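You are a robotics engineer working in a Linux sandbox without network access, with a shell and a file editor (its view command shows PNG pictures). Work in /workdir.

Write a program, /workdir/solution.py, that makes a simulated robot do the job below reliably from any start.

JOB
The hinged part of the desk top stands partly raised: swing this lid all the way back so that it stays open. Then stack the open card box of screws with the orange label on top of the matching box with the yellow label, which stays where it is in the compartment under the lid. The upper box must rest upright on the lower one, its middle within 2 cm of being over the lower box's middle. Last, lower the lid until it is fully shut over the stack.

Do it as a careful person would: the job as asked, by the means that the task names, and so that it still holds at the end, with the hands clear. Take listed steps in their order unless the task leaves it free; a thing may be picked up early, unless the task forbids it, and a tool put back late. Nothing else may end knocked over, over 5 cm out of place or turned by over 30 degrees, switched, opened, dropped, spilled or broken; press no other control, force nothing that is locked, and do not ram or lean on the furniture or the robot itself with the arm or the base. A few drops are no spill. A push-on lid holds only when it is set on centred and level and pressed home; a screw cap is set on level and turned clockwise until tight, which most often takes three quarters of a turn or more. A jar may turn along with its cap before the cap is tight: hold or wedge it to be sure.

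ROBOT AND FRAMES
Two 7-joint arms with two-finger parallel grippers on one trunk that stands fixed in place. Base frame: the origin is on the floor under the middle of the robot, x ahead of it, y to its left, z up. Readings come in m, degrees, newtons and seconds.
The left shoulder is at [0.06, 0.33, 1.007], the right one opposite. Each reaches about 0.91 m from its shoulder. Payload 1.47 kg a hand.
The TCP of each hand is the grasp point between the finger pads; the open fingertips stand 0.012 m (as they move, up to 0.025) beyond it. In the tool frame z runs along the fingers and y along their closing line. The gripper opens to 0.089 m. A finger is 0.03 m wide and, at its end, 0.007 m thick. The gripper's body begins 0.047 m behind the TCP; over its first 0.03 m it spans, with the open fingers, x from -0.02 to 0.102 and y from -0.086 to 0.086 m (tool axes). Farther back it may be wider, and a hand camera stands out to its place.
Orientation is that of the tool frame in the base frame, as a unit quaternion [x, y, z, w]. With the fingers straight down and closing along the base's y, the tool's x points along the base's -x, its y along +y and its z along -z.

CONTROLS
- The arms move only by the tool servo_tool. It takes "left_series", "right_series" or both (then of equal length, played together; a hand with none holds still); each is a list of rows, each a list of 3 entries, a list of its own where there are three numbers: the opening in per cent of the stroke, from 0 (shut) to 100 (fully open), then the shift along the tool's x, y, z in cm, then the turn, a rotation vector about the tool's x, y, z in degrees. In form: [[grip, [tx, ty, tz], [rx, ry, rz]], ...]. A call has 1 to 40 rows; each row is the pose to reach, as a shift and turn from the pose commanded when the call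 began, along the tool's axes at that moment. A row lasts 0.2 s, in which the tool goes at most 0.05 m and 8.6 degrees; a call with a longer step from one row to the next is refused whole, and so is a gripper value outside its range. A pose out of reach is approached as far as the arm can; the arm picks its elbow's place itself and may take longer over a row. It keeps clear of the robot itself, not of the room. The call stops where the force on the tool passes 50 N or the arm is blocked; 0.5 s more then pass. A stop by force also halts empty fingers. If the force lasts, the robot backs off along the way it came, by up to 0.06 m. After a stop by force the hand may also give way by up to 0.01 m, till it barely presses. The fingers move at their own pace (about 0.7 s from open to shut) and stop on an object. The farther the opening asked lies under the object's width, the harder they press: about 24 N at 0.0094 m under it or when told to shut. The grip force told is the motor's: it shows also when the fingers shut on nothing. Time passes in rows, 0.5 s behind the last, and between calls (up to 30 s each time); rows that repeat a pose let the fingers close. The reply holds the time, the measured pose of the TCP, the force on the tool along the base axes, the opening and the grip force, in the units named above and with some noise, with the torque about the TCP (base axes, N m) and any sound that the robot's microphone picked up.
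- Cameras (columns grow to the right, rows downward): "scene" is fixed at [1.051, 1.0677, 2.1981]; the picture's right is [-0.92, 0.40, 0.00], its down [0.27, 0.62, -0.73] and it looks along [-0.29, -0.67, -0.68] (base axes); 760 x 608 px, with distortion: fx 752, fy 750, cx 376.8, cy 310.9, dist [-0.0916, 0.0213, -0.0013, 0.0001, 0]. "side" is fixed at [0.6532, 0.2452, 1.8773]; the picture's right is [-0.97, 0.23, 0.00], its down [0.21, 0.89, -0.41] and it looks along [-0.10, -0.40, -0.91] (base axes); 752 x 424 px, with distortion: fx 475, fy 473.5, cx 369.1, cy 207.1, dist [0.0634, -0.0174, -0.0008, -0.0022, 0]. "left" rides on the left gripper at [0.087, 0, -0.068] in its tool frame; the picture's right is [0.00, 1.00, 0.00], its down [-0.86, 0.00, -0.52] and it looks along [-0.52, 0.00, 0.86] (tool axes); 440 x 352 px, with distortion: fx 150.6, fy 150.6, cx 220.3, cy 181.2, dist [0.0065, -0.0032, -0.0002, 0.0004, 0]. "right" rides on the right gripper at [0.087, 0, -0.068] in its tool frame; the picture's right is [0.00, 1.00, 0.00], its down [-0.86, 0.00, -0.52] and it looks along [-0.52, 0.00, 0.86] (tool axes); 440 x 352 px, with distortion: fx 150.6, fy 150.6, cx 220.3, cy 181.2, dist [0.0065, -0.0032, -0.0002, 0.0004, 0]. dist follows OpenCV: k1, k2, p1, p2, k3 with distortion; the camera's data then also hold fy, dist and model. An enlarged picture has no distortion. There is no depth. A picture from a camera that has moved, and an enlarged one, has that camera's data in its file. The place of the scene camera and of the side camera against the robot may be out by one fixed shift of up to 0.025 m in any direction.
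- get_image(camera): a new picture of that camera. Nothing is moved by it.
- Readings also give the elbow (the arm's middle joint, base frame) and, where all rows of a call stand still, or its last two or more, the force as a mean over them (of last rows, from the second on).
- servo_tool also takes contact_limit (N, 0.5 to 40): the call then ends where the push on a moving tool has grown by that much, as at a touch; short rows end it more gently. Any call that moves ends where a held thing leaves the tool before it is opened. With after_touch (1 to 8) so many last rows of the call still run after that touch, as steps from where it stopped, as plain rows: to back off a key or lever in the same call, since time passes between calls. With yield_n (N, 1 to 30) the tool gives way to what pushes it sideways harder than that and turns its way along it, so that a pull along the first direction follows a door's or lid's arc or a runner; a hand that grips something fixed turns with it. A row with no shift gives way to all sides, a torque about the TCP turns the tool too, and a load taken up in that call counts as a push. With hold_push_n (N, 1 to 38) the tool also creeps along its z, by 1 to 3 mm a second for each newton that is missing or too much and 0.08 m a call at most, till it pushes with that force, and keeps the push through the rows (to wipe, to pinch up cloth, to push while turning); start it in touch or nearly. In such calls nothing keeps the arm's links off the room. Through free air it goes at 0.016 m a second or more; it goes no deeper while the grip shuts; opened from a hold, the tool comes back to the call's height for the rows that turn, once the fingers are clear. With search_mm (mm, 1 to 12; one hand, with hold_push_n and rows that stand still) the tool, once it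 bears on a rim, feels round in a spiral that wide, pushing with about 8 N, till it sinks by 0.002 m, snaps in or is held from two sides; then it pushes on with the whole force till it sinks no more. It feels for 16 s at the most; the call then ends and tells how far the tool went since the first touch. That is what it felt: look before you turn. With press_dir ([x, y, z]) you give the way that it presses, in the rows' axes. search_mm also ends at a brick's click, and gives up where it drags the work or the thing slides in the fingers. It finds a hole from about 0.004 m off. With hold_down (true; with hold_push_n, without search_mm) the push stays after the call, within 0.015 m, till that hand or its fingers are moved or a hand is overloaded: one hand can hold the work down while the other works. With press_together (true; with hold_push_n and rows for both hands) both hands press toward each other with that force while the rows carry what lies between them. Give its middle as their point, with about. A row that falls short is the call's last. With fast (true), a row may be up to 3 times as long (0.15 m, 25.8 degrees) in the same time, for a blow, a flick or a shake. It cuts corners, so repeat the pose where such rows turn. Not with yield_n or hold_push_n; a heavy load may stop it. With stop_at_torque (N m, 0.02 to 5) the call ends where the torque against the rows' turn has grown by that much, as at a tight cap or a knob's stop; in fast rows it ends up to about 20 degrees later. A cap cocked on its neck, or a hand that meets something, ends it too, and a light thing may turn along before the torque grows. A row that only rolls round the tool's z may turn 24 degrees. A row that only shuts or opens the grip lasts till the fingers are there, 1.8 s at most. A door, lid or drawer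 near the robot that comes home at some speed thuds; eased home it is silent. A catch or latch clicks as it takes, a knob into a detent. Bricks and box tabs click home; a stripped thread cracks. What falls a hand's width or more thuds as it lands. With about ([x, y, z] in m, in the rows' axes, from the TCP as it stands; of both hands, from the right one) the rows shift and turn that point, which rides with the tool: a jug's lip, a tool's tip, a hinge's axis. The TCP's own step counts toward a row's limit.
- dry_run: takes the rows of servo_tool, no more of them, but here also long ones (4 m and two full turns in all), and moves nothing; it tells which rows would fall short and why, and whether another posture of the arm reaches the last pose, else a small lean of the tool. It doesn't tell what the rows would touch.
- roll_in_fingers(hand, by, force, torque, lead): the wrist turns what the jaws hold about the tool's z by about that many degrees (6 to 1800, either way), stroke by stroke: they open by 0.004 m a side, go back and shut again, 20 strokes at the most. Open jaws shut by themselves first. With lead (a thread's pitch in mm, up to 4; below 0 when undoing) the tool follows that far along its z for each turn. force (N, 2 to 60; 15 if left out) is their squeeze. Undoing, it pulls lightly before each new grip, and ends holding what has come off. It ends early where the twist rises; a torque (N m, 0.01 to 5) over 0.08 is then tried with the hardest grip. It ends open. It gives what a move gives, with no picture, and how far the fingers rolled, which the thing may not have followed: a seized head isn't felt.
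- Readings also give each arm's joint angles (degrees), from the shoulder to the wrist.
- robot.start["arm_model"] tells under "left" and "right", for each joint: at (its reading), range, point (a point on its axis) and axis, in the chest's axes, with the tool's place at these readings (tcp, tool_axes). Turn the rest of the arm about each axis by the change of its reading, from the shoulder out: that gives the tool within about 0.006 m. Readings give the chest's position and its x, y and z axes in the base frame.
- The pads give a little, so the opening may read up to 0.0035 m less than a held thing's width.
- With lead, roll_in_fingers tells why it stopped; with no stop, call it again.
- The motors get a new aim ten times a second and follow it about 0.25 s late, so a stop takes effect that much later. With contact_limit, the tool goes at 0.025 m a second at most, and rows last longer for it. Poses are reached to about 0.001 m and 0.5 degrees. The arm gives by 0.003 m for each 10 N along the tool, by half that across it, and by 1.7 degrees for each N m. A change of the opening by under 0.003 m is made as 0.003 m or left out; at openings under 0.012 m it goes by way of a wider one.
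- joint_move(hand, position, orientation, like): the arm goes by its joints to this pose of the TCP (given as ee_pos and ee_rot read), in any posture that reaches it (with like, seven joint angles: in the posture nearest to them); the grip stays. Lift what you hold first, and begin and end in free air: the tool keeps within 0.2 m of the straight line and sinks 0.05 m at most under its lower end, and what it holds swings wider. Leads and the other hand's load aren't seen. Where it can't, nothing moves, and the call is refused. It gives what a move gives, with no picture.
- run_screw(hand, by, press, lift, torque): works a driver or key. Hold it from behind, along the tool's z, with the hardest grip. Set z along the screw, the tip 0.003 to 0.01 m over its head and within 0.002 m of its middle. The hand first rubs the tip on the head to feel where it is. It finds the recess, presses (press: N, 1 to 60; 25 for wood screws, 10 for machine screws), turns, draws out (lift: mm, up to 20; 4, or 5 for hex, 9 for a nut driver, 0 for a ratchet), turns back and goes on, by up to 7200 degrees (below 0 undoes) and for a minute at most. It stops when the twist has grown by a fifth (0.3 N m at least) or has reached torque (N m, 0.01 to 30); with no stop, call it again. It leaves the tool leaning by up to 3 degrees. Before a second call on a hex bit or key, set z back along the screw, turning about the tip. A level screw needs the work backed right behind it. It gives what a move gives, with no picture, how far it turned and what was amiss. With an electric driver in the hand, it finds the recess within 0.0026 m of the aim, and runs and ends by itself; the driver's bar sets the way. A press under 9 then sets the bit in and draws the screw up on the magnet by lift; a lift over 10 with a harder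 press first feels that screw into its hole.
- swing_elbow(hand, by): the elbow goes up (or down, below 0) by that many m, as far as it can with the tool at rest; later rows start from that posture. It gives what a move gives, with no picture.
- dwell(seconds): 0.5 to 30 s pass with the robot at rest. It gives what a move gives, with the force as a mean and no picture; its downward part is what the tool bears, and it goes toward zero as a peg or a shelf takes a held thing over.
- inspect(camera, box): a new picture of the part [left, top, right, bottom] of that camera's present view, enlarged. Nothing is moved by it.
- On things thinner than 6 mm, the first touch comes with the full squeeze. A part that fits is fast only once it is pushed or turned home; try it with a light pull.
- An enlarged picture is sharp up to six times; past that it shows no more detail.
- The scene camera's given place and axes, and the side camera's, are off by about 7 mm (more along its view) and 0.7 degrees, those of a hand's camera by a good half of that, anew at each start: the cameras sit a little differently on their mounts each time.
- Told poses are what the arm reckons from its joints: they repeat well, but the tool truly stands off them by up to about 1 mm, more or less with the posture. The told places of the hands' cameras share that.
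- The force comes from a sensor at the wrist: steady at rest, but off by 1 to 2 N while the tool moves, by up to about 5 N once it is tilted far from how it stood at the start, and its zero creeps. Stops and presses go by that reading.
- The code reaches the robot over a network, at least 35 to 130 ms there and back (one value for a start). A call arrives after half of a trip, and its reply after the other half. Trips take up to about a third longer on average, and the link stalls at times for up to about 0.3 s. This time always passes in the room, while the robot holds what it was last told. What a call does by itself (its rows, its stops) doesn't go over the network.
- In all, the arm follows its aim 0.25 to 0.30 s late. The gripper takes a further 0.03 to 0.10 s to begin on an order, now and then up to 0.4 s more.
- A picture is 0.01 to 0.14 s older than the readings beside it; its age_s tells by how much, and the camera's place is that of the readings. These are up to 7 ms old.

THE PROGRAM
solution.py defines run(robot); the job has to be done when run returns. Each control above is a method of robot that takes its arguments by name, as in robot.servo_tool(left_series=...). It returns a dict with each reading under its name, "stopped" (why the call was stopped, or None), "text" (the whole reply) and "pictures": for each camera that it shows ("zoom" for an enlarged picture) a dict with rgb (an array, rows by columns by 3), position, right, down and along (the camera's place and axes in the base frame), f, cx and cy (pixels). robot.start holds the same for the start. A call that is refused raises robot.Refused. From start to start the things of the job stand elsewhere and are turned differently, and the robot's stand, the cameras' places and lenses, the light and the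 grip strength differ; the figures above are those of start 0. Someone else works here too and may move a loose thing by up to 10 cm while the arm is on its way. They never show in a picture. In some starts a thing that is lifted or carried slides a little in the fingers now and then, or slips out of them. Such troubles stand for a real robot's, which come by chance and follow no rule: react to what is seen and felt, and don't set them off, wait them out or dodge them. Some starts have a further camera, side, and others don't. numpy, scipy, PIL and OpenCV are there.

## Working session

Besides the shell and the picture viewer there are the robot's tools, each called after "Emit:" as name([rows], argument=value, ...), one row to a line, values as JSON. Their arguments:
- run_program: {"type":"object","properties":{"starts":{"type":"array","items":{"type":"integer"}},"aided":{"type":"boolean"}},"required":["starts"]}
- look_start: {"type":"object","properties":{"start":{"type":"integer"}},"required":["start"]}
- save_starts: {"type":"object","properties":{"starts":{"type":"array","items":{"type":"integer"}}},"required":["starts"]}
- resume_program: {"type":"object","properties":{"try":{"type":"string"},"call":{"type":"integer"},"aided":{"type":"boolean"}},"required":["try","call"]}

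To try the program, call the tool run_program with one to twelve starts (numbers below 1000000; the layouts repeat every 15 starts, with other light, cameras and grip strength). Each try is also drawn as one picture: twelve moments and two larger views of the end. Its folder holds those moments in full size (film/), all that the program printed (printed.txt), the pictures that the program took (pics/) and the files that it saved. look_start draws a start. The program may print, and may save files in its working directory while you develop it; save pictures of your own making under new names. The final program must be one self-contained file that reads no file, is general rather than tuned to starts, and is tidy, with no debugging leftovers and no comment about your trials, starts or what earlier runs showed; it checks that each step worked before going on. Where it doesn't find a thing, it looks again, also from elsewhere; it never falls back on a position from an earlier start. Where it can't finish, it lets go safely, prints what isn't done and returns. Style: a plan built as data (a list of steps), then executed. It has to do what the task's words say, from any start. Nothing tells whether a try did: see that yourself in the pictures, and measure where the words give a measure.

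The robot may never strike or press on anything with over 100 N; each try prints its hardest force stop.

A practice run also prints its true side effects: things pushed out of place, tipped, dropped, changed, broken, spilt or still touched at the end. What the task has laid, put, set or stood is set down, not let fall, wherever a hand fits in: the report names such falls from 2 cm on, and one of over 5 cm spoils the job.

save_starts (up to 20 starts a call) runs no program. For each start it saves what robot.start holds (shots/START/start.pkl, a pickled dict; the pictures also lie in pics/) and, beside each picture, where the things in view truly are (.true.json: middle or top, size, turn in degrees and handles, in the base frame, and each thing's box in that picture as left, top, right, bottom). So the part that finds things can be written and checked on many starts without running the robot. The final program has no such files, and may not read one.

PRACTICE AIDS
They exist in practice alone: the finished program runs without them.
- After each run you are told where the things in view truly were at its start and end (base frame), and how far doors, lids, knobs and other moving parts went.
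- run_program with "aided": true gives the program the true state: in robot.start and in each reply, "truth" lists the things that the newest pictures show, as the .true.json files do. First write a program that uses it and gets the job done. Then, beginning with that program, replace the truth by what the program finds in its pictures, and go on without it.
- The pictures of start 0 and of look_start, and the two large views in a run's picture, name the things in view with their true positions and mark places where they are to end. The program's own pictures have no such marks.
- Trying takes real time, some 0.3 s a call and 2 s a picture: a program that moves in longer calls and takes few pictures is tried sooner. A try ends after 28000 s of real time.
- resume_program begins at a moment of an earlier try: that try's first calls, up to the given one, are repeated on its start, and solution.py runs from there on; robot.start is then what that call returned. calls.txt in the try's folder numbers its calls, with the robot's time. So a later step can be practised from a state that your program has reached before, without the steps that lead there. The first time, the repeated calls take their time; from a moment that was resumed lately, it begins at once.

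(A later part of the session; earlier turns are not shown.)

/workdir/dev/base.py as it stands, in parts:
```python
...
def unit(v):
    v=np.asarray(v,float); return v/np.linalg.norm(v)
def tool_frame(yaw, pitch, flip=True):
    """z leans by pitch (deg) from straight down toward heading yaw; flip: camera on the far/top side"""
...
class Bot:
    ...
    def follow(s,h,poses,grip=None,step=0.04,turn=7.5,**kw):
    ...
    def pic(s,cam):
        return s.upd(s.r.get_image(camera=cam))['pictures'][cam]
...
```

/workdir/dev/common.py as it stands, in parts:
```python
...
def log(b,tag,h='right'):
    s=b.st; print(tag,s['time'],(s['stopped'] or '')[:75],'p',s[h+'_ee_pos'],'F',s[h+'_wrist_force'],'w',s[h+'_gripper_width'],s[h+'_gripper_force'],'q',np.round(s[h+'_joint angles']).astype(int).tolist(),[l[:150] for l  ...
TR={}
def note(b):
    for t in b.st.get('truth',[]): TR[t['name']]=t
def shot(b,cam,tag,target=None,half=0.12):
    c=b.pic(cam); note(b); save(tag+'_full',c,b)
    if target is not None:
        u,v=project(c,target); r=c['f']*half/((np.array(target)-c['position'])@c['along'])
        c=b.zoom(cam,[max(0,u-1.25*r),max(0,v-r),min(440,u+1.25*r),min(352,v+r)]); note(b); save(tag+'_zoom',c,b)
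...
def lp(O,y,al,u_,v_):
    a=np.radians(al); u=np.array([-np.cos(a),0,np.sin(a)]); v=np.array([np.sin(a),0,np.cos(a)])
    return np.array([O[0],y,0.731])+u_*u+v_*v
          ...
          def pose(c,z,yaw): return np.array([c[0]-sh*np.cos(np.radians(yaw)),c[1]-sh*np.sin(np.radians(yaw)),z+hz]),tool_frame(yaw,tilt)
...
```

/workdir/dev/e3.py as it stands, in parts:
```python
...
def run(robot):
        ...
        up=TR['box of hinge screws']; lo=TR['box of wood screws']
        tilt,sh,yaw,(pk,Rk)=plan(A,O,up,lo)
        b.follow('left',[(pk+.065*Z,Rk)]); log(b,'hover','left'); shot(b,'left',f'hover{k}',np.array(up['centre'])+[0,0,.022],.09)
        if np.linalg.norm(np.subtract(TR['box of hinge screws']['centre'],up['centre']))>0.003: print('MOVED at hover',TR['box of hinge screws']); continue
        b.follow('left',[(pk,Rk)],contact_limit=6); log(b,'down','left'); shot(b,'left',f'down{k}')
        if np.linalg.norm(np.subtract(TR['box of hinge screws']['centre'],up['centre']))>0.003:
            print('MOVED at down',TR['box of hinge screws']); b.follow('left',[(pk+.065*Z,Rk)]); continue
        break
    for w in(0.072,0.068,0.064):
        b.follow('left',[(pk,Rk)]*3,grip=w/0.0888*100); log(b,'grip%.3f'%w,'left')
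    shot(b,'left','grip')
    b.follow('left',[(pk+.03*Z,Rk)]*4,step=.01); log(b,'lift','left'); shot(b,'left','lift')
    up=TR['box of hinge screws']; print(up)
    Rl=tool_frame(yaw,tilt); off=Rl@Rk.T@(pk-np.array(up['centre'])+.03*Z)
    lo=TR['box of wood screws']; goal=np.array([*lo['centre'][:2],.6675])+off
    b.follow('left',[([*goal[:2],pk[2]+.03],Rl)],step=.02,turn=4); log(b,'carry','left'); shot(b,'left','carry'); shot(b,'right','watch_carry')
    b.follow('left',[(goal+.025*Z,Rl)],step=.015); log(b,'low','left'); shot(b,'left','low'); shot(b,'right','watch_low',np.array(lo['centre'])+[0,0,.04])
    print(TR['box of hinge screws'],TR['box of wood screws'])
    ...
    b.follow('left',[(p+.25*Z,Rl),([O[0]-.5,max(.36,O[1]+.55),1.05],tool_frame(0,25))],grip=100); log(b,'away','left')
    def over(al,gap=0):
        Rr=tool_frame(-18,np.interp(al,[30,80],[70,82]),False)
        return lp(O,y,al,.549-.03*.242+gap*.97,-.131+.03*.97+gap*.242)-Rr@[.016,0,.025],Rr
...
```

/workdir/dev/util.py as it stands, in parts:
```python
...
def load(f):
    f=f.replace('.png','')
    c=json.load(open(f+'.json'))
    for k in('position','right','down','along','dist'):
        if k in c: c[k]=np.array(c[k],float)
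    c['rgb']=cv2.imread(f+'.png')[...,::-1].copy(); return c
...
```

View /workdir/runs/004_start8/film.png

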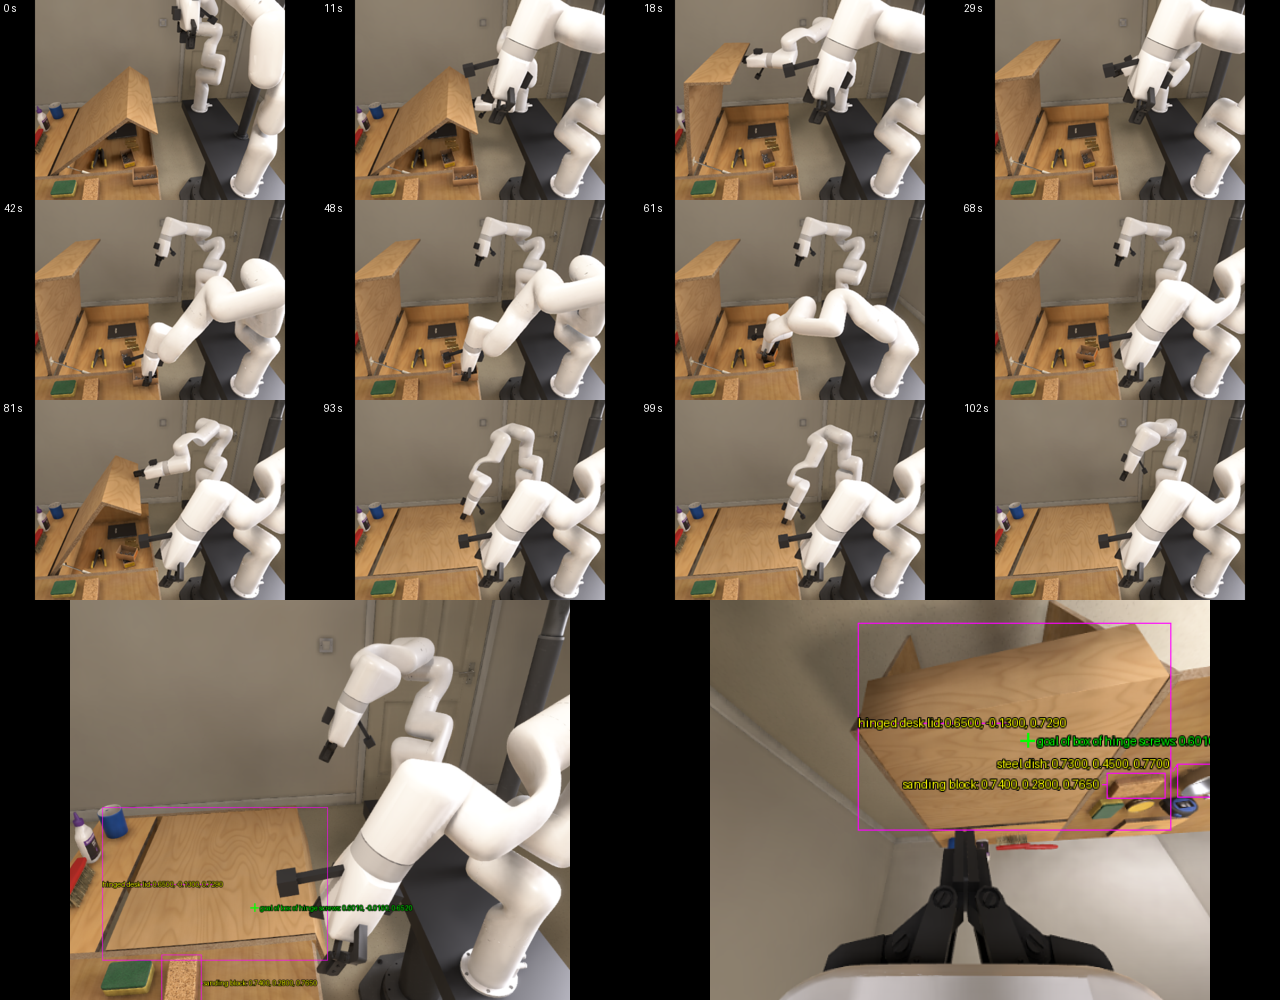

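```bash
cd /workdir; cat >> dev/common.py <<'E'
def close_lid(b,O,verbose=False):
    y=-0.18; Z=np.array([0,0,1.]); X=np.array([1.,0,0])
    def face(al,s,Rr,gap=0):
        c=lp(O,y,al,.549-s*.242+gap*.97,-.131+s*.97+gap*.242); n=lp(O,y,al,.97,.242)-lp(O,y,al,0,0)
        tips=np.array([[i*.015,j*.006,.024] for i in(-1,1) for j in(-1,1)])@Rr.T
        return c-tips[np.argmin(tips@n)],Rr
    def guide(pose,angles,rate):
        bias=np.array(b.st['right_wrist_force'])
        b.follow('right',[pose(angles[0])],contact_limit=6); log(b,'meet')
        for a0,a1,rt in zip(angles,angles[1:],rate):
            p,Rr=b.pose('right'); off=p-pose(a0)[0]
            rad=unit(lp(O,y,0,0,0)-pose((a0+a1)/2)[0]-.024*Rr[:,2]); rad[1]=0
            path=[(pose(a)[0]+off,pose(a)[1]) for a in np.linspace(a0,a1,int((a0-a1)/rt)+1)[1:]]
            b.follow('right',path,hold_push_n=float(8-bias@rad),press_dir=(Rr.T@rad).tolist()); log(b,'guide%.0f'%a1)
            F=np.array(b.st['right_wrist_force'])-bias
            if verbose: b.pic('right'); note(b)
            print('   radial %.1f tang %.1f'%(-F@rad,F@np.cross(rad,[0,1,0])),'off',np.round(b.pose('right')[0]-pose(a1)[0],4),TR['hinged desk lid']['now'] if verbose else '')
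    def near(al,gap=0): return face(al,.035,tool_frame(-18,np.interp(al,[35,80],[55,80]),False),gap)
    def high(al,gap=0): return face(al,.120,tool_frame(-25,np.interp(al,[0,35],[50,35]),False),gap)
    p,Rr=near(80,.025)
    b.follow('right',[([O[0]-.5,y,1.25],Rr),(p-.08*X,Rr)]); log(b,'behind')
    b.follow('right',[(p,Rr)],contact_limit=8); log(b,'above'); shot(b,'right','above')
    guide(near,[80,69,58,47,35],[1.2]*4)
    b.follow('right',[near(35,.03),high(35,.03)]); log(b,'rise'); shot(b,'right','half'); print('LID',TR['hinged desk lid']['now'])
    guide(high,[35,23,12,3,-1.5],[1.2,1,.6,.25])
    Rp=tool_frame(-25,25,False)
    def top(gap=0): return lp(O,y,0,.475,.019+gap)-Rp@[.015,0,.024],Rp
    b.follow('right',[high(0,.03),high(8,.03),top(.04),top(.012)],step=.02); log(b,'top')
    b.follow('right',[top(-.008)],step=.0015,contact_limit=8); log(b,'shut'); print('dz',b.pose('right')[0][2]-top(0)[0][2])
    p,Rr=b.pose('right')
    b.follow('right',[(p+.05*Z,Rr),(p+[-.10,0,.3],Rr)]); log(b,'clear'); shot(b,'right','shut'); shot(b,'scene','shut_scene'); shot(b,'left','shut_left'); print('LID',TR['hinged desk lid']['now'])
E
cat > dev/e4.py <<'E'
def run(robot):
    b=Bot(robot); b.grip['right']=0; b.pic('scene'); note(b)
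    lid=TR['hinged desk lid']; O=np.array([lid['pivot'][0],lid['centre'][1],0])
    close_lid(b,O,True)
E
cat dev/base.py dev/common.py dev/e4.py > solution.py; sed -n '48,52p' runs/004_start8/calls.txt
```

```text
48 63.8 s get_image
49 63.9 s inspect
50 67.5 s servo_tool
51 71.5 s servo_tool
52 75.1 s servo_tool
```

Emit:
resume_program(try="004_start8", call=50, aided=true)

```text
start 8: the program ran to its end; ended at 115 s after 30 calls; force stops 0; side effects: none; picture: runs/006_start8/film.png
truly, at the start (base frame, m): hinged desk lid middle [0.713, -0.13, 0.916], turned to 38.0 degrees (shut 0.0, open 80.0); box of hinge screws middle [0.503, 0.232, 0.772], turned -90.0 degrees; box of wood screws middle [0.601, -0.016, 0.622], turned -167.0 degrees
truly, at the end (base frame, m): hinged desk lid middle [0.65, -0.13, 0.729], turned to -0.0 degrees (shut 0.0, open 80.0); box of hinge screws middle [0.601, -0.017, 0.667], turned -110.0 degrees; box of wood screws middle [0.601, -0.016, 0.622], turned -167.0 degrees; pencil middle [0.57, 0.505, 0.754], turned 3.0 degrees; cross screwdriver middle [0.58, 0.59, 0.765], turned -10.0 degrees; steel dish middle [0.73, 0.45, 0.77], turned -90.0 degrees; sanding block middle [0.74, 0.28, 0.765], turned -85.0 degrees
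truly, parts that move: hinged desk lid turns from 0 (shut) to 80 (open) degrees: 38 at the start, -0 to 80 on the way, -0 at the end; lid stay tube turns from -5 (shut) to 60 (open) degrees: 14.8 at the start, -0.1 to 14.8 on the way, -0.1 at the end; lid stay rod slides from -5 (shut) to 160 (open) mm: 119.4 at the start, -0.1 to 119.4 on the way, -0.1 at the end
behind 72.2  p [0.6662, -0.1668, 1.2911] F [1.0, 0.5, 0.5] w 0.0 17.7 q [19, -3, 6, 100, -83, 42, -90] []
above 76.4  p [0.7474, -0.1687, 1.2907] F [0.9, 0.9, 0.7] w 0.0 17.9 q [17, 12, 5, 83, -81, 40, -94] []
meet 78.1  p [0.7451, -0.1676, 1.2686] F [2.7, 1.3, 3.7] w 0.0 18.1 q [17, 12, 4, 86, -85, 39, -89] []
guide69 80.7  p [0.6488, -0.1755, 1.2269] F [0.7, 4.1, 8.8] w 0.0 17.7 q [18, -6, 6, 110, -82, 40, -86] []
   radial 7.4 tang 3.2 off [-0.0001  0.0044  0.005 ] 69.5
guide58 83.2  p [0.5652, -0.1771, 1.1662] F [-0.2, 3.3, 6.4] w 0.0 17.7 q [21, -19, 7, 127, -75, 42, -87] []
   radial 5.3 tang 2.4 off [-0.0015  0.0035  0.0053] 58.5
guide47 85.7  p [0.4954, -0.1792, 1.0899] F [0.0, 2.1, 5.1] w 0.0 18.3 q [23, -28, 9, 142, -70, 42, -83] []
   radial 3.7 tang 2.6 off [-0.0028  0.0022  0.0052] 47.6
guide35 88.5  p [0.4374, -0.1811, 0.9918] F [-0.5, 1.4, 3.1] w 0.0 18.1 q [26, -30, 11, 156, -68, 40, -75] []
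   radial 2.5 tang 1.3 off [-0.0048  0.0012  0.0042] 35.8
rise 90.0  p [0.4737, -0.1754, 1.0491] F [-0.2, -0.1, 0.3] w 0.0 17.7 q [33, -22, 0, 134, -37, 54, -104] []
LID 35.8
meet 92.0 stopped in row 1 (right hand): the force on the tool changed by as much as  p [0.4899, -0.1739, 1.0328] F [-0.7, -0.2, 0.8] w 0.0 18.1 q [32, -18, -1, 134, -38, 50, -103] []
guide23 94.7  p [0.4376, -0.1735, 0.9335] F [-11.5, -1.2, 6.0] w 0.0 17.8 q [29, -19, 6, 151, -55, 40, -79] []
   radial 12.7 tang 0.2 off [-0.0041  0.0006  0.0041] 24.0
guide12 97.6  p [0.4087, -0.1735, 0.8333] F [-8.7, 1.1, 2.3] w 0.0 18.0 q [26, -6, 13, 156, -82, 38, -45] []
   radial 8.7 tang -0.2 off [-0.0052  0.0003  0.002 ] 12.8
guide3 101.3  p [0.4, -0.1737, 0.7494] F [-9.8, 2.8, 0.3] w 0.0 17.9 q [28, 14, 15, 152, -100, 48, -20] []
   radial 9.6 tang -0.8 off [-0.0051 -0.0001  0.0012] 3.8
guide-2 105.7  p [0.3999, -0.1737, 0.7125] F [-11.2, -0.1, 11.2] w 0.0 18.2 q [30, 24, 14, 149, -105, 54, -11] []
   radial 10.6 tang 11.3 off [-0.0058 -0.0001  0.0058] -0.0
top 109.2  p [0.4874, -0.1823, 0.787] F [-0.1, 0.3, 0.2] w 0.0 17.5 q [16, 11, 5, 141, -62, 20, -77] []
shut 112.1 stopped in row 11 (right hand): the force on the tool changed by as much as p [0.4835, -0.1817, 0.7782] F [-0.5, 0.0, 1.2] w 0.0 17.5 q [16, 12, 4, 141, -66, 20, -73] []
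dz 0.00010933918500988238
clear 114.5  p [0.3826, -0.1824, 1.0772] F [0.0, -0.7, 0.0] w 0.0 17.6 q [26, -36, 9, 136, -18, 67, -116] []
LID -0.0
```

```bash
cd /workdir; python3 - <<'E'
s=open('dev/e3.py').read()
run=s[s.index('def run'):s.index('    def over(al')]
run=run.replace("for w in(0.072,0.068,0.064):","for w in(0.0665,):").replace("[(pk,Rk)]*3,grip=w","[(pk,Rk)]*5,grip=w")
run+="    close_lid(b,O)\n"
pre="import builtins\ndef print(*a):\n    with open('log.txt','a') as f: builtins.print(*a,file=f)\n"
open('dev/e5.py','w').write(pre+run)
E
cat dev/base.py dev/common.py dev/e5.py > solution.py
```

```text
(no output)
```

Emit:
run_program(starts=[0,10,14,4,5,6,1,2], aided=true)

```text
start 0: the program ran to its end; ended at 107 s after 69 calls; force stops 0; side effects: none; picture: runs/007_start0/film.png
truly, at the start (base frame, m): hinged desk lid middle [0.863, -0.28, 0.916], turned to 38.0 degrees (shut 0.0, open 80.0); box of hinge screws middle [0.737, 0.116, 0.772], turned -90.0 degrees; box of wood screws middle [0.732, -0.054, 0.622], turned 40.0 degrees
truly, at the end (base frame, m): hinged desk lid middle [1.048, -0.28, 1.029], turned to 79.8 degrees (shut 0.0, open 80.0); box of hinge screws middle [0.732, -0.054, 0.667], turned -65.0 degrees; box of wood screws middle [0.732, -0.054, 0.622], turned 40.0 degrees; pencil middle [0.72, 0.355, 0.754], turned 3.0 degrees; cross screwdriver middle [0.73, 0.44, 0.765], turned -10.0 degrees; wooden stick middle [0.66, 0.61, 0.752], turned -76.0 degrees; spare switch rocker middle [0.747, 0.596, 0.762], turned to -8.0 degrees (shut -8.0, open 8.0); steel dish middle [0.88, 0.3, 0.77], turned -90.0 degrees; spare rocker switch middle [0.757, 0.6, 0.76], turned -65.0 degrees; wide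 heat-shrink sleeve middle [0.883, 0.482, 0.757], turned -92.0 degrees; wide heat-shrink sleeve middle [0.897, 0.478, 0.757], turned -90.0 degrees; wide heat-shrink sleeve middle [0.911, 0.474, 0.757], turned -88.0 degrees; sleeve tray middle [0.91, 0.48, 0.758], turned -90.0 degrees
truly, parts that move: hinged desk lid turns from 0 (shut) to 80 (open) degrees: 38 at the start, 38 to 80 on the way, 79.8 at the end; lid stay tube turns from -5 (shut) to 60 (open) degrees: 14.4 at the start, 14.4 to 15.6 on the way, 14.8 at the end; lid stay rod slides from -5 (shut) to 160 (open) mm: 45 at the start, 45 to 119.4 on the way, 119.1 at the end; spare switch rocker turns from -8 (shut) to 8 (open) degrees: -8 at the start, -8 to -8 on the way, -8 at the end

start 10: the program ran to its end; ended at 111 s after 69 calls; force stops 1, the hardest at 62 N; side effects: none; picture: runs/007_start10/film.png
truly, at the start (base frame, m): hinged desk lid middle [0.863, -0.18, 0.916], turned to 38.0 degrees (shut 0.0, open 80.0); box of hinge screws middle [0.645, 0.236, 0.772], turned -90.0 degrees; box of wood screws middle [0.819, -0.033, 0.622], turned 24.0 degrees
truly, at the end (base frame, m): hinged desk lid middle [0.8, -0.18, 0.729], turned to -0.0 degrees (shut 0.0, open 80.0); box of hinge screws middle [0.819, -0.032, 0.667], turned -110.0 degrees; box of wood screws middle [0.819, -0.033, 0.622], turned 24.0 degrees; pencil middle [0.72, 0.455, 0.754], turned 3.0 degrees; cross screwdriver middle [0.73, 0.54, 0.765], turned -10.0 degrees; steel dish middle [0.88, 0.4, 0.77], turned -90.0 degrees; sanding block middle [0.89, 0.23, 0.765], turned -85.0 degrees
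truly, parts that move: hinged desk lid turns from 0 (shut) to 80 (open) degrees: 38 at the start, -0 to 80 on the way, -0 at the end; lid stay tube turns from -5 (shut) to 60 (open) degrees: 14.8 at the start, -0.1 to 14.8 on the way, -0.1 at the end; lid stay rod slides from -5 (shut) to 160 (open) mm: 119.4 at the start, -0.1 to 119.4 on the way, -0.1 at the end

start 14: the program ran to its end; ended at 113 s after 69 calls; force stops 0; side effects: none; picture: runs/007_start14/film.png
truly, at the start (base frame, m): hinged desk lid middle [0.763, -0.28, 0.916], turned to 38.0 degrees (shut 0.0, open 80.0); box of hinge screws middle [0.575, 0.241, 0.772], turned -90.0 degrees; box of wood screws middle [0.698, -0.182, 0.622], turned 75.0 degrees
truly, at the end (base frame, m): hinged desk lid middle [0.7, -0.28, 0.729], turned to -0.0 degrees (shut 0.0, open 80.0); box of hinge screws middle [0.698, -0.183, 0.667], turned -135.0 degrees; box of wood screws middle [0.698, -0.182, 0.622], turned 75.0 degrees; pencil middle [0.62, 0.355, 0.754], turned 3.0 degrees; cross screwdriver middle [0.63, 0.44, 0.765], turned -10.0 degrees; wooden stick middle [0.56, 0.61, 0.752], turned -76.0 degrees; spare switch rocker middle [0.647, 0.596, 0.762], turned to -8.0 degrees (shut -8.0, open 8.0); steel dish middle [0.78, 0.3, 0.77], turned -90.0 degrees; spare rocker switch middle [0.657, 0.6, 0.76], turned -65.0 degrees; wide heat-shrink sleeve middle [0.783, 0.482, 0.757], turned -92.0 degrees; wide heat-shrink sleeve middle [0.797, 0.478, 0.757], turned -90.0 degrees; wide heat-shrink sleeve middle [0.811, 0.474, 0.757], turned -88.0 degrees; sleeve tray middle [0.81, 0.48, 0.758], turned -90.0 degrees
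truly, parts that move: hinged desk lid turns from 0 (shut) to 80 (open) degrees: 38 at the start, -0 to 80 on the way, -0 at the end; lid stay tube turns from -5 (shut) to 60 (open) degrees: 14.4 at the start, -0.1 to 15.6 on the way, -0.1 at the end; lid stay rod slides from -5 (shut) to 160 (open) mm: 45 at the start, -0.1 to 119.4 on the way, -0.1 at the end; spare switch rocker turns from -8 (shut) to 8 (open) degrees: -8 at the start, -8 to -8 on the way, -8 at the end

start 4: the program ran to its end; ended at 114 s after 69 calls; force stops 0; side effects: none; picture: runs/007_start4/film.png
truly, at the start (base frame, m): hinged desk lid middle [0.813, -0.23, 0.916], turned to 38.0 degrees (shut 0.0, open 80.0); box of hinge screws middle [0.681, 0.27, 0.772], turned -90.0 degrees; box of wood screws middle [0.746, -0.082, 0.622], turned -44.0 degrees
truly, at the end (base frame, m): hinged desk lid middle [0.75, -0.23, 0.729], turned to -0.0 degrees (shut 0.0, open 80.0); box of hinge screws middle [0.746, -0.082, 0.667], turned -110.0 degrees; box of wood screws middle [0.746, -0.082, 0.622], turned -44.0 degrees; pencil middle [0.67, 0.405, 0.754], turned 3.0 degrees; cross screwdriver middle [0.68, 0.49, 0.765], turned -10.0 degrees; steel dish middle [0.83, 0.35, 0.77], turned -90.0 degrees; wooden stick middle [0.61, 0.66, 0.752], turned -76.0 degrees; spare switch rocker middle [0.697, 0.646, 0.762], turned to -8.0 degrees (shut -8.0, open 8.0); spare rocker switch middle [0.706, 0.65, 0.76], turned -65.0 degrees; wide heat-shrink sleeve middle [0.833, 0.533, 0.757], turned -92.0 degrees; sanding block middle [0.84, 0.18, 0.765], turned -85.0 degrees
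truly, parts that move: hinged desk lid turns from 0 (shut) to 80 (open) degrees: 38 at the start, -0 to 80 on the way, -0 at the end; lid stay tube turns from -5 (shut) to 60 (open) degrees: 14.4 at the start, -0.1 to 14.8 on the way, -0.1 at the end; lid stay rod slides from -5 (shut) to 160 (open) mm: 119.4 at the start, -0.1 to 119.4 on the way, -0.1 at the end; spare switch rocker turns from -8 (shut) to 8 (open) degrees: -8 at the start, -8 to -8 on the way, -8 at the end

start 5: the program ran to its end; ended at 110 s after 69 calls; force stops 0; side effects: none; picture: runs/007_start5/film.png
truly, at the start (base frame, m): hinged desk lid middle [0.813, -0.13, 0.916], turned to 38.0 degrees (shut 0.0, open 80.0); box of hinge screws middle [0.637, 0.32, 0.772], turned -90.0 degrees; box of wood screws middle [0.698, 0.091, 0.622], turned 70.0 degrees
truly, at the end (base frame, m): hinged desk lid middle [0.75, -0.13, 0.729], turned to -0.0 degrees (shut 0.0, open 80.0); box of hinge screws middle [0.698, 0.09, 0.667], turned -55.0 degrees; box of wood screws middle [0.698, 0.091, 0.622], turned 70.0 degrees; pencil middle [0.67, 0.505, 0.754], turned 3.0 degrees; cross screwdriver middle [0.68, 0.59, 0.765], turned -10.0 degrees; steel dish middle [0.83, 0.45, 0.77], turned -90.0 degrees; sanding block middle [0.84, 0.28, 0.765], turned -85.0 degrees
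truly, parts that move: hinged desk lid turns from 0 (shut) to 80 (open) degrees: 38 at the start, -0 to 80 on the way, -0 at the end; lid stay tube turns from -5 (shut) to 60 (open) degrees: 14.8 at the start, -0.1 to 14.8 on the way, -0.1 at the end; lid stay rod slides from -5 (shut) to 160 (open) mm: 119.4 at the start, -0.1 to 119.4 on the way, -0.1 at the end

start 6: the program ran to its end; ended at 113 s after 69 calls; force stops 0; side effects: none; picture: runs/007_start6/film.png
truly, at the start (base frame, m): hinged desk lid middle [0.813, -0.23, 0.916], turned to 38.0 degrees (shut 0.0, open 80.0); box of hinge screws middle [0.631, 0.131, 0.772], turned -90.0 degrees; box of wood screws middle [0.722, -0.03, 0.622], turned -71.0 degrees
truly, at the end (base frame, m): hinged desk lid middle [0.75, -0.23, 0.729], turned to -0.0 degrees (shut 0.0, open 80.0); box of hinge screws middle [0.722, -0.031, 0.667], turned -105.0 degrees; box of wood screws middle [0.722, -0.03, 0.622], turned -71.0 degrees; pencil middle [0.67, 0.405, 0.754], turned 3.0 degrees; cross screwdriver middle [0.68, 0.49, 0.765], turned -10.0 degrees; steel dish middle [0.83, 0.35, 0.77], turned -90.0 degrees; wooden stick middle [0.61, 0.66, 0.752], turned -76.0 degrees; spare switch rocker middle [0.697, 0.646, 0.762], turned to -8.0 degrees (shut -8.0, open 8.0); spare rocker switch middle [0.706, 0.65, 0.76], turned -65.0 degrees; wide heat-shrink sleeve middle [0.833, 0.533, 0.757], turned -92.0 degrees; sanding block middle [0.84, 0.18, 0.765], turned -85.0 degrees; wide heat-shrink sleeve middle [0.847, 0.529, 0.757], turned -90.0 degrees
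truly, parts that move: hinged desk lid turns from 0 (shut) to 80 (open) degrees: 38 at the start, -0 to 80 on the way, -0 at the end; lid stay tube turns from -5 (shut) to 60 (open) degrees: 14.4 at the start, -0.1 to 14.8 on the way, -0.1 at the end; lid stay rod slides from -5 (shut) to 160 (open) mm: 45 at the start, -0.1 to 119.4 on the way, -0.1 at the end; spare switch rocker turns from -8 (shut) to 8 (open) degrees: -8 at the start, -8 to -8 on the way, -8 at the end

start 1: the program ran to its end; ended at 105 s after 69 calls; force stops 0; side effects: none; picture: runs/007_start1/film.png
truly, at the start (base frame, m): hinged desk lid middle [0.763, -0.18, 0.916], turned to 38.0 degrees (shut 0.0, open 80.0); box of hinge screws middle [0.622, 0.183, 0.772], turned -90.0 degrees; box of wood screws middle [0.669, -0.067, 0.622], turned 51.0 degrees
truly, at the end (base frame, m): hinged desk lid middle [0.7, -0.18, 0.729], turned to -0.0 degrees (shut 0.0, open 80.0); box of hinge screws middle [0.669, -0.068, 0.667], turned -95.0 degrees; box of wood screws middle [0.669, -0.067, 0.622], turned 51.0 degrees; pencil middle [0.62, 0.455, 0.754], turned 3.0 degrees; cross screwdriver middle [0.63, 0.54, 0.765], turned -10.0 degrees; steel dish middle [0.78, 0.4, 0.77], turned -90.0 degrees; sanding block middle [0.79, 0.23, 0.765], turned -85.0 degrees
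truly, parts that move: hinged desk lid turns from 0 (shut) to 80 (open) degrees: 38 at the start, -0 to 80 on the way, -0 at the end; lid stay tube turns from -5 (shut) to 60 (open) degrees: 14.8 at the start, -0.1 to 14.8 on the way, -0.1 at the end; lid stay rod slides from -5 (shut) to 160 (open) mm: 119.4 at the start, -0.1 to 119.4 on the way, -0.1 at the end

start 2: the program ran to its end; ended at 114 s after 69 calls; force stops 0; side effects: none; picture: runs/007_start2/film.png
truly, at the start (base frame, m): hinged desk lid middle [0.813, -0.23, 0.916], turned to 38.0 degrees (shut 0.0, open 80.0); box of hinge screws middle [0.637, 0.26, 0.772], turned -90.0 degrees; box of wood screws middle [0.618, -0.015, 0.622], turned 139.0 degrees
truly, at the end (base frame, m): hinged desk lid middle [0.75, -0.23, 0.729], turned to -0.0 degrees (shut 0.0, open 80.0); box of hinge screws middle [0.619, -0.015, 0.667], turned -180.0 degrees; box of wood screws middle [0.618, -0.015, 0.622], turned 139.0 degrees; pencil middle [0.67, 0.405, 0.754], turned 3.0 degrees; cross screwdriver middle [0.68, 0.49, 0.765], turned -10.0 degrees; steel dish middle [0.83, 0.35, 0.77], turned -90.0 degrees; wooden stick middle [0.61, 0.66, 0.752], turned -76.0 degrees; spare switch rocker middle [0.697, 0.646, 0.762], turned to -8.0 degrees (shut -8.0, open 8.0); spare rocker switch middle [0.706, 0.65, 0.76], turned -65.0 degrees; wide heat-shrink sleeve middle [0.833, 0.533, 0.757], turned -92.0 degrees; sanding block middle [0.84, 0.18, 0.765], turned -85.0 degrees; wide heat-shrink sleeve middle [0.847, 0.529, 0.757], turned -90.0 degrees
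truly, parts that move: hinged desk lid turns from 0 (shut) to 80 (open) degrees: 38 at the start, -0 to 80 on the way, -0 at the end; lid stay tube turns from -5 (shut) to 60 (open) degrees: 14.4 at the start, -0.1 to 14.8 on the way, -0.1 at the end; lid stay rod slides from -5 (shut) to 160 (open) mm: 119.4 at the start, -0.1 to 119.4 on the way, -0.1 at the end; spare switch rocker turns from -8 (shut) to 8 (open) degrees: -8 at the start, -8 to -8 on the way, -8 at the end
```

```bash
cd /workdir/runs; for s in 0 10; do echo == $s; grep -E "^(ljm|stage|pre|in|arc|end|out|plan|behind|above|meet|guide|   rad|LID|rise|shut)" 007_start$s/log.txt | sed 's/, /,/g; s/stopped in row/row/; s/ w 0.0 .* q/ q/' | cut -c1-200 | head -21; done; grep -h -E "heard|MOVED|blocked" 007_*/log.txt | cut -c1-200; grep -E "^arc" 007_*/log.txt | awk '{print $1,$8,$9,$10}' | awk 'NR%3==2' | sed 's/.log.txt:arc//' | tr '\n' ' '
```

```text
== 0
ljm 3.4  p [0.4201,0.3602,1.2197] F [-0.7,0.2,0.2] w 0.0888 0.1 q [-18,-33,7,111,8,82,-11] []
stage 5.6  p [0.4828,-0.1791,1.17] F [-0.4,-0.4,-0.5] q [42,-28,-6,125,-44,60,-112] []
pre 8.5  p [0.5405,-0.1815,0.9188] F [1.0,-0.9,-1.9] q [32,13,9,146,-120,81,-19] []
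in 12.5  p [0.6041,-0.1797,0.9182] F [0.5,-1.2,-2.2] q [28,20,6,136,-126,76,-21] []
arc 14.7  p [0.6463,-0.1794,1.0165] F [0.3,0.4,-9.6] q [25,10,4,129,-126,64,-33] []
arc 17.1  p [0.7248,-0.1799,1.1108] F [-2.6,0.8,-7.4] q [21,13,2,109,-122,51,-46] []
arc 19.9  p [0.8404,-0.1809,1.194] F [-0.7,-0.7,-9.8] q [16,31,1,73,-109,38,-67] []
end 28.1 row 32 (right hand): the force on the tool changed by as much as p [0.9003,-0.1764,1.2209] F [0.0,-1.4,-5.9] q [31,55,-46,43,-46,20,-98] []
out 31.7  p [0.5537,-0.1817,1.099] F [0.2,-0.7,-0.4] q [152,28,-134,136,-46,21,-101] []
LID 80.0
plan [6.635,0.093,40.0,0.03,25.0,75.0,0.023,0.02,0.171,0.022]
behind 69.1  p [0.8171,-0.1682,1.2892] F [0.6,-1.1,-1.3] q [57,43,-69,68,-10,20,-130] []
above 72.1  p [0.8742,-0.1686,1.2899] F [0.6,-0.9,-1.5] q [27,59,-54,21,0,38,-135] []
meet 73.8  p [0.8767,-0.1694,1.2855] F [0.4,-0.6,-1.3] q [27,60,-54,22,0,37,-135] []
guide69 74.9  p [0.8767,-0.1694,1.2854] F [0.6,-0.7,-1.3] q [27,60,-54,22,0,37,-135] []
   radial 0.2 tang 0.1 off [0.0778 0.0105 0.0635] 
guide58 75.7  p [0.8707,-0.1695,1.2777] F [0.5,-0.6,-1.4] q [29,57,-52,25,1,40,-138] []
   radial 0.1 tang -0.0 off [0.154  0.0111 0.1168] 
guide47 76.5  p [0.8691,-0.1704,1.2757] F [0.4,-1.0,-1.1] q [29,56,-51,26,2,41,-139] []
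   radial 0.4 tang 0.1 off [0.2209 0.011  0.191 ] 
guide35 77.5  p [0.8687,-0.1707,1.2734] F [0.5,-0.1,-1.0] q [29,56,-51,27,2,41,-139] []
== 10
ljm 3.2  p [0.4201,0.3604,1.2197] F [-0.1,-0.2,0.3] w 0.0888 0.0 q [-17,-33,6,111,7,82,-11] []
stage 5.2  p [0.4827,-0.1795,1.1713] F [-0.2,0.0,0.2] q [38,-28,-3,125,-42,60,-112] []
pre 7.4  p [0.5402,-0.1798,0.9179] F [-0.3,0.1,0.5] q [25,13,15,146,-121,82,-20] []
in 10.7  p [0.6046,-0.1809,0.9179] F [-0.2,-0.2,0.4] q [22,20,12,136,-127,78,-22] []
arc 12.9  p [0.6444,-0.179,1.0142] F [-4.4,0.0,-4.7] q [19,10,10,129,-126,64,-33] []
arc 15.3  p [0.7254,-0.1795,1.1125] F [-2.3,3.1,-7.0] q [16,13,8,109,-122,52,-47] []
arc 18.1  p [0.8407,-0.1816,1.1961] F [-1.9,-0.3,-8.0] q [12,31,7,73,-112,39,-67] []
end 26.3 row 33 (right hand): the force on the tool changed by as much as p [0.9057,-0.1793,1.2228] F [2.4,0.2,-4.1] q [23,54,-25,37,-65,26,-95] []
out 30.1  p [0.5528,-0.1797,1.1001] F [0.3,-0.3,0.4] q [68,-22,-33,132,-82,53,-82] []
LID 80.0
plan [6.8,0.028,40.0,0.03,-20.0,46.0,0.038,0.055,0.292,0.025]
behind 73.0  p [0.8164,-0.1682,1.2919] F [0.1,0.2,0.4] q [38,30,-31,64,-54,29,-108] []
above 76.8  p [0.874,-0.1669,1.2891] F [0.1,-0.3,0.7] q [22,56,-21,21,-37,40,-127] []
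meet 78.4  p [0.8793,-0.169,1.2799] F [0.1,-0.2,0.3] q [24,57,-32,23,-26,37,-128] []
guide69 79.2  p [0.8792,-0.169,1.2797] F [0.1,-0.1,0.3] q [24,57,-32,23,-25,37,-128] []
   radial -0.4 tang -0.2 off [0.0803 0.0109 0.0578] 
guide58 80.0  p [0.8756,-0.1682,1.2758] F [0.1,-0.1,0.4] q [24,56,-31,23,-24,39,-130] []
   radial -0.2 tang -0.2 off [0.1589 0.0124 0.1149] 
guide47 80.9  p [0.8754,-0.1688,1.2761] F [0.1,-0.1,0.4] q [24,55,-31,24,-24,39,-130] []
   radial -0.2 tang -0.2 off [0.2272 0.0126 0.1914] 
guide35 81.7  p [0.8751,-0.1689,1.2748] F [0.1,0.3,0.6] q [24,56,-30,24,-24,40,-131] []
top 104.3  p [0.6354, -0.1831, 0.7897] F [0.1, -0.2, 0.3] w 0.0 18.6 q [28, 30, -13, 115, -34, 20, -106] ['heard: thud']
007_start0 [-2.6, 0.8, -7.4] 007_start1 [0.2, 1.4, -10.1] 007_start10 [-2.3, 3.1, -7.0] 007_start14 [2.7, 1.4, -7.4] 007_start2 [-2.4, 2.1, -7.0] 007_start4 [-4.6, 1.7, -5.1] 007_start5 [-2.2, 3.8, -12.6] 007_start6 [-1.2, 2.7, -8.9] 
```

```bash
cd /workdir; cat > dev/sheet.py <<'E'
import sys,pickle,cv2,numpy as np
def sheet(runs,tags,out,w=330):
    rows=[]
    for r in runs:
        row=[]
        for t in tags:
            try: im=pickle.load(open(f'/workdir/runs/{r}/{t}.pkl','rb'))['cam']['rgb'][...,::-1]
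            except Exception: im=np.zeros((8,10,3),np.uint8)
            im=cv2.resize(im,(w,int(w*.8)),interpolation=cv2.INTER_AREA); cv2.putText(im,r[4:]+' '+t,(3,12),0,.4,(255,255,0),1); row.append(im)
        rows.append(np.hstack(row))
    cv2.imwrite(out,np.vstack(rows))
if __name__=='__main__': sheet(sys.argv[1].split(','),sys.argv[2].split(','),'/tmp/a.png',int(sys.argv[3]) if len(sys.argv)>3 else 330)
E
python3 dev/sheet.py 007_start5,007_start2,007_start14,007_start1 bench_full,comp_full,comp2_zoom,hover0_full,down0_full 340; cp /tmp/a.png /tmp/b.png;  python3 dev/sheet.py 007_start5,007_start2,007_start10,007_start0 carry_full,low_full,stack_zoom,watch_low_zoom,lid_open_full 340
```

```text
(no output)
```

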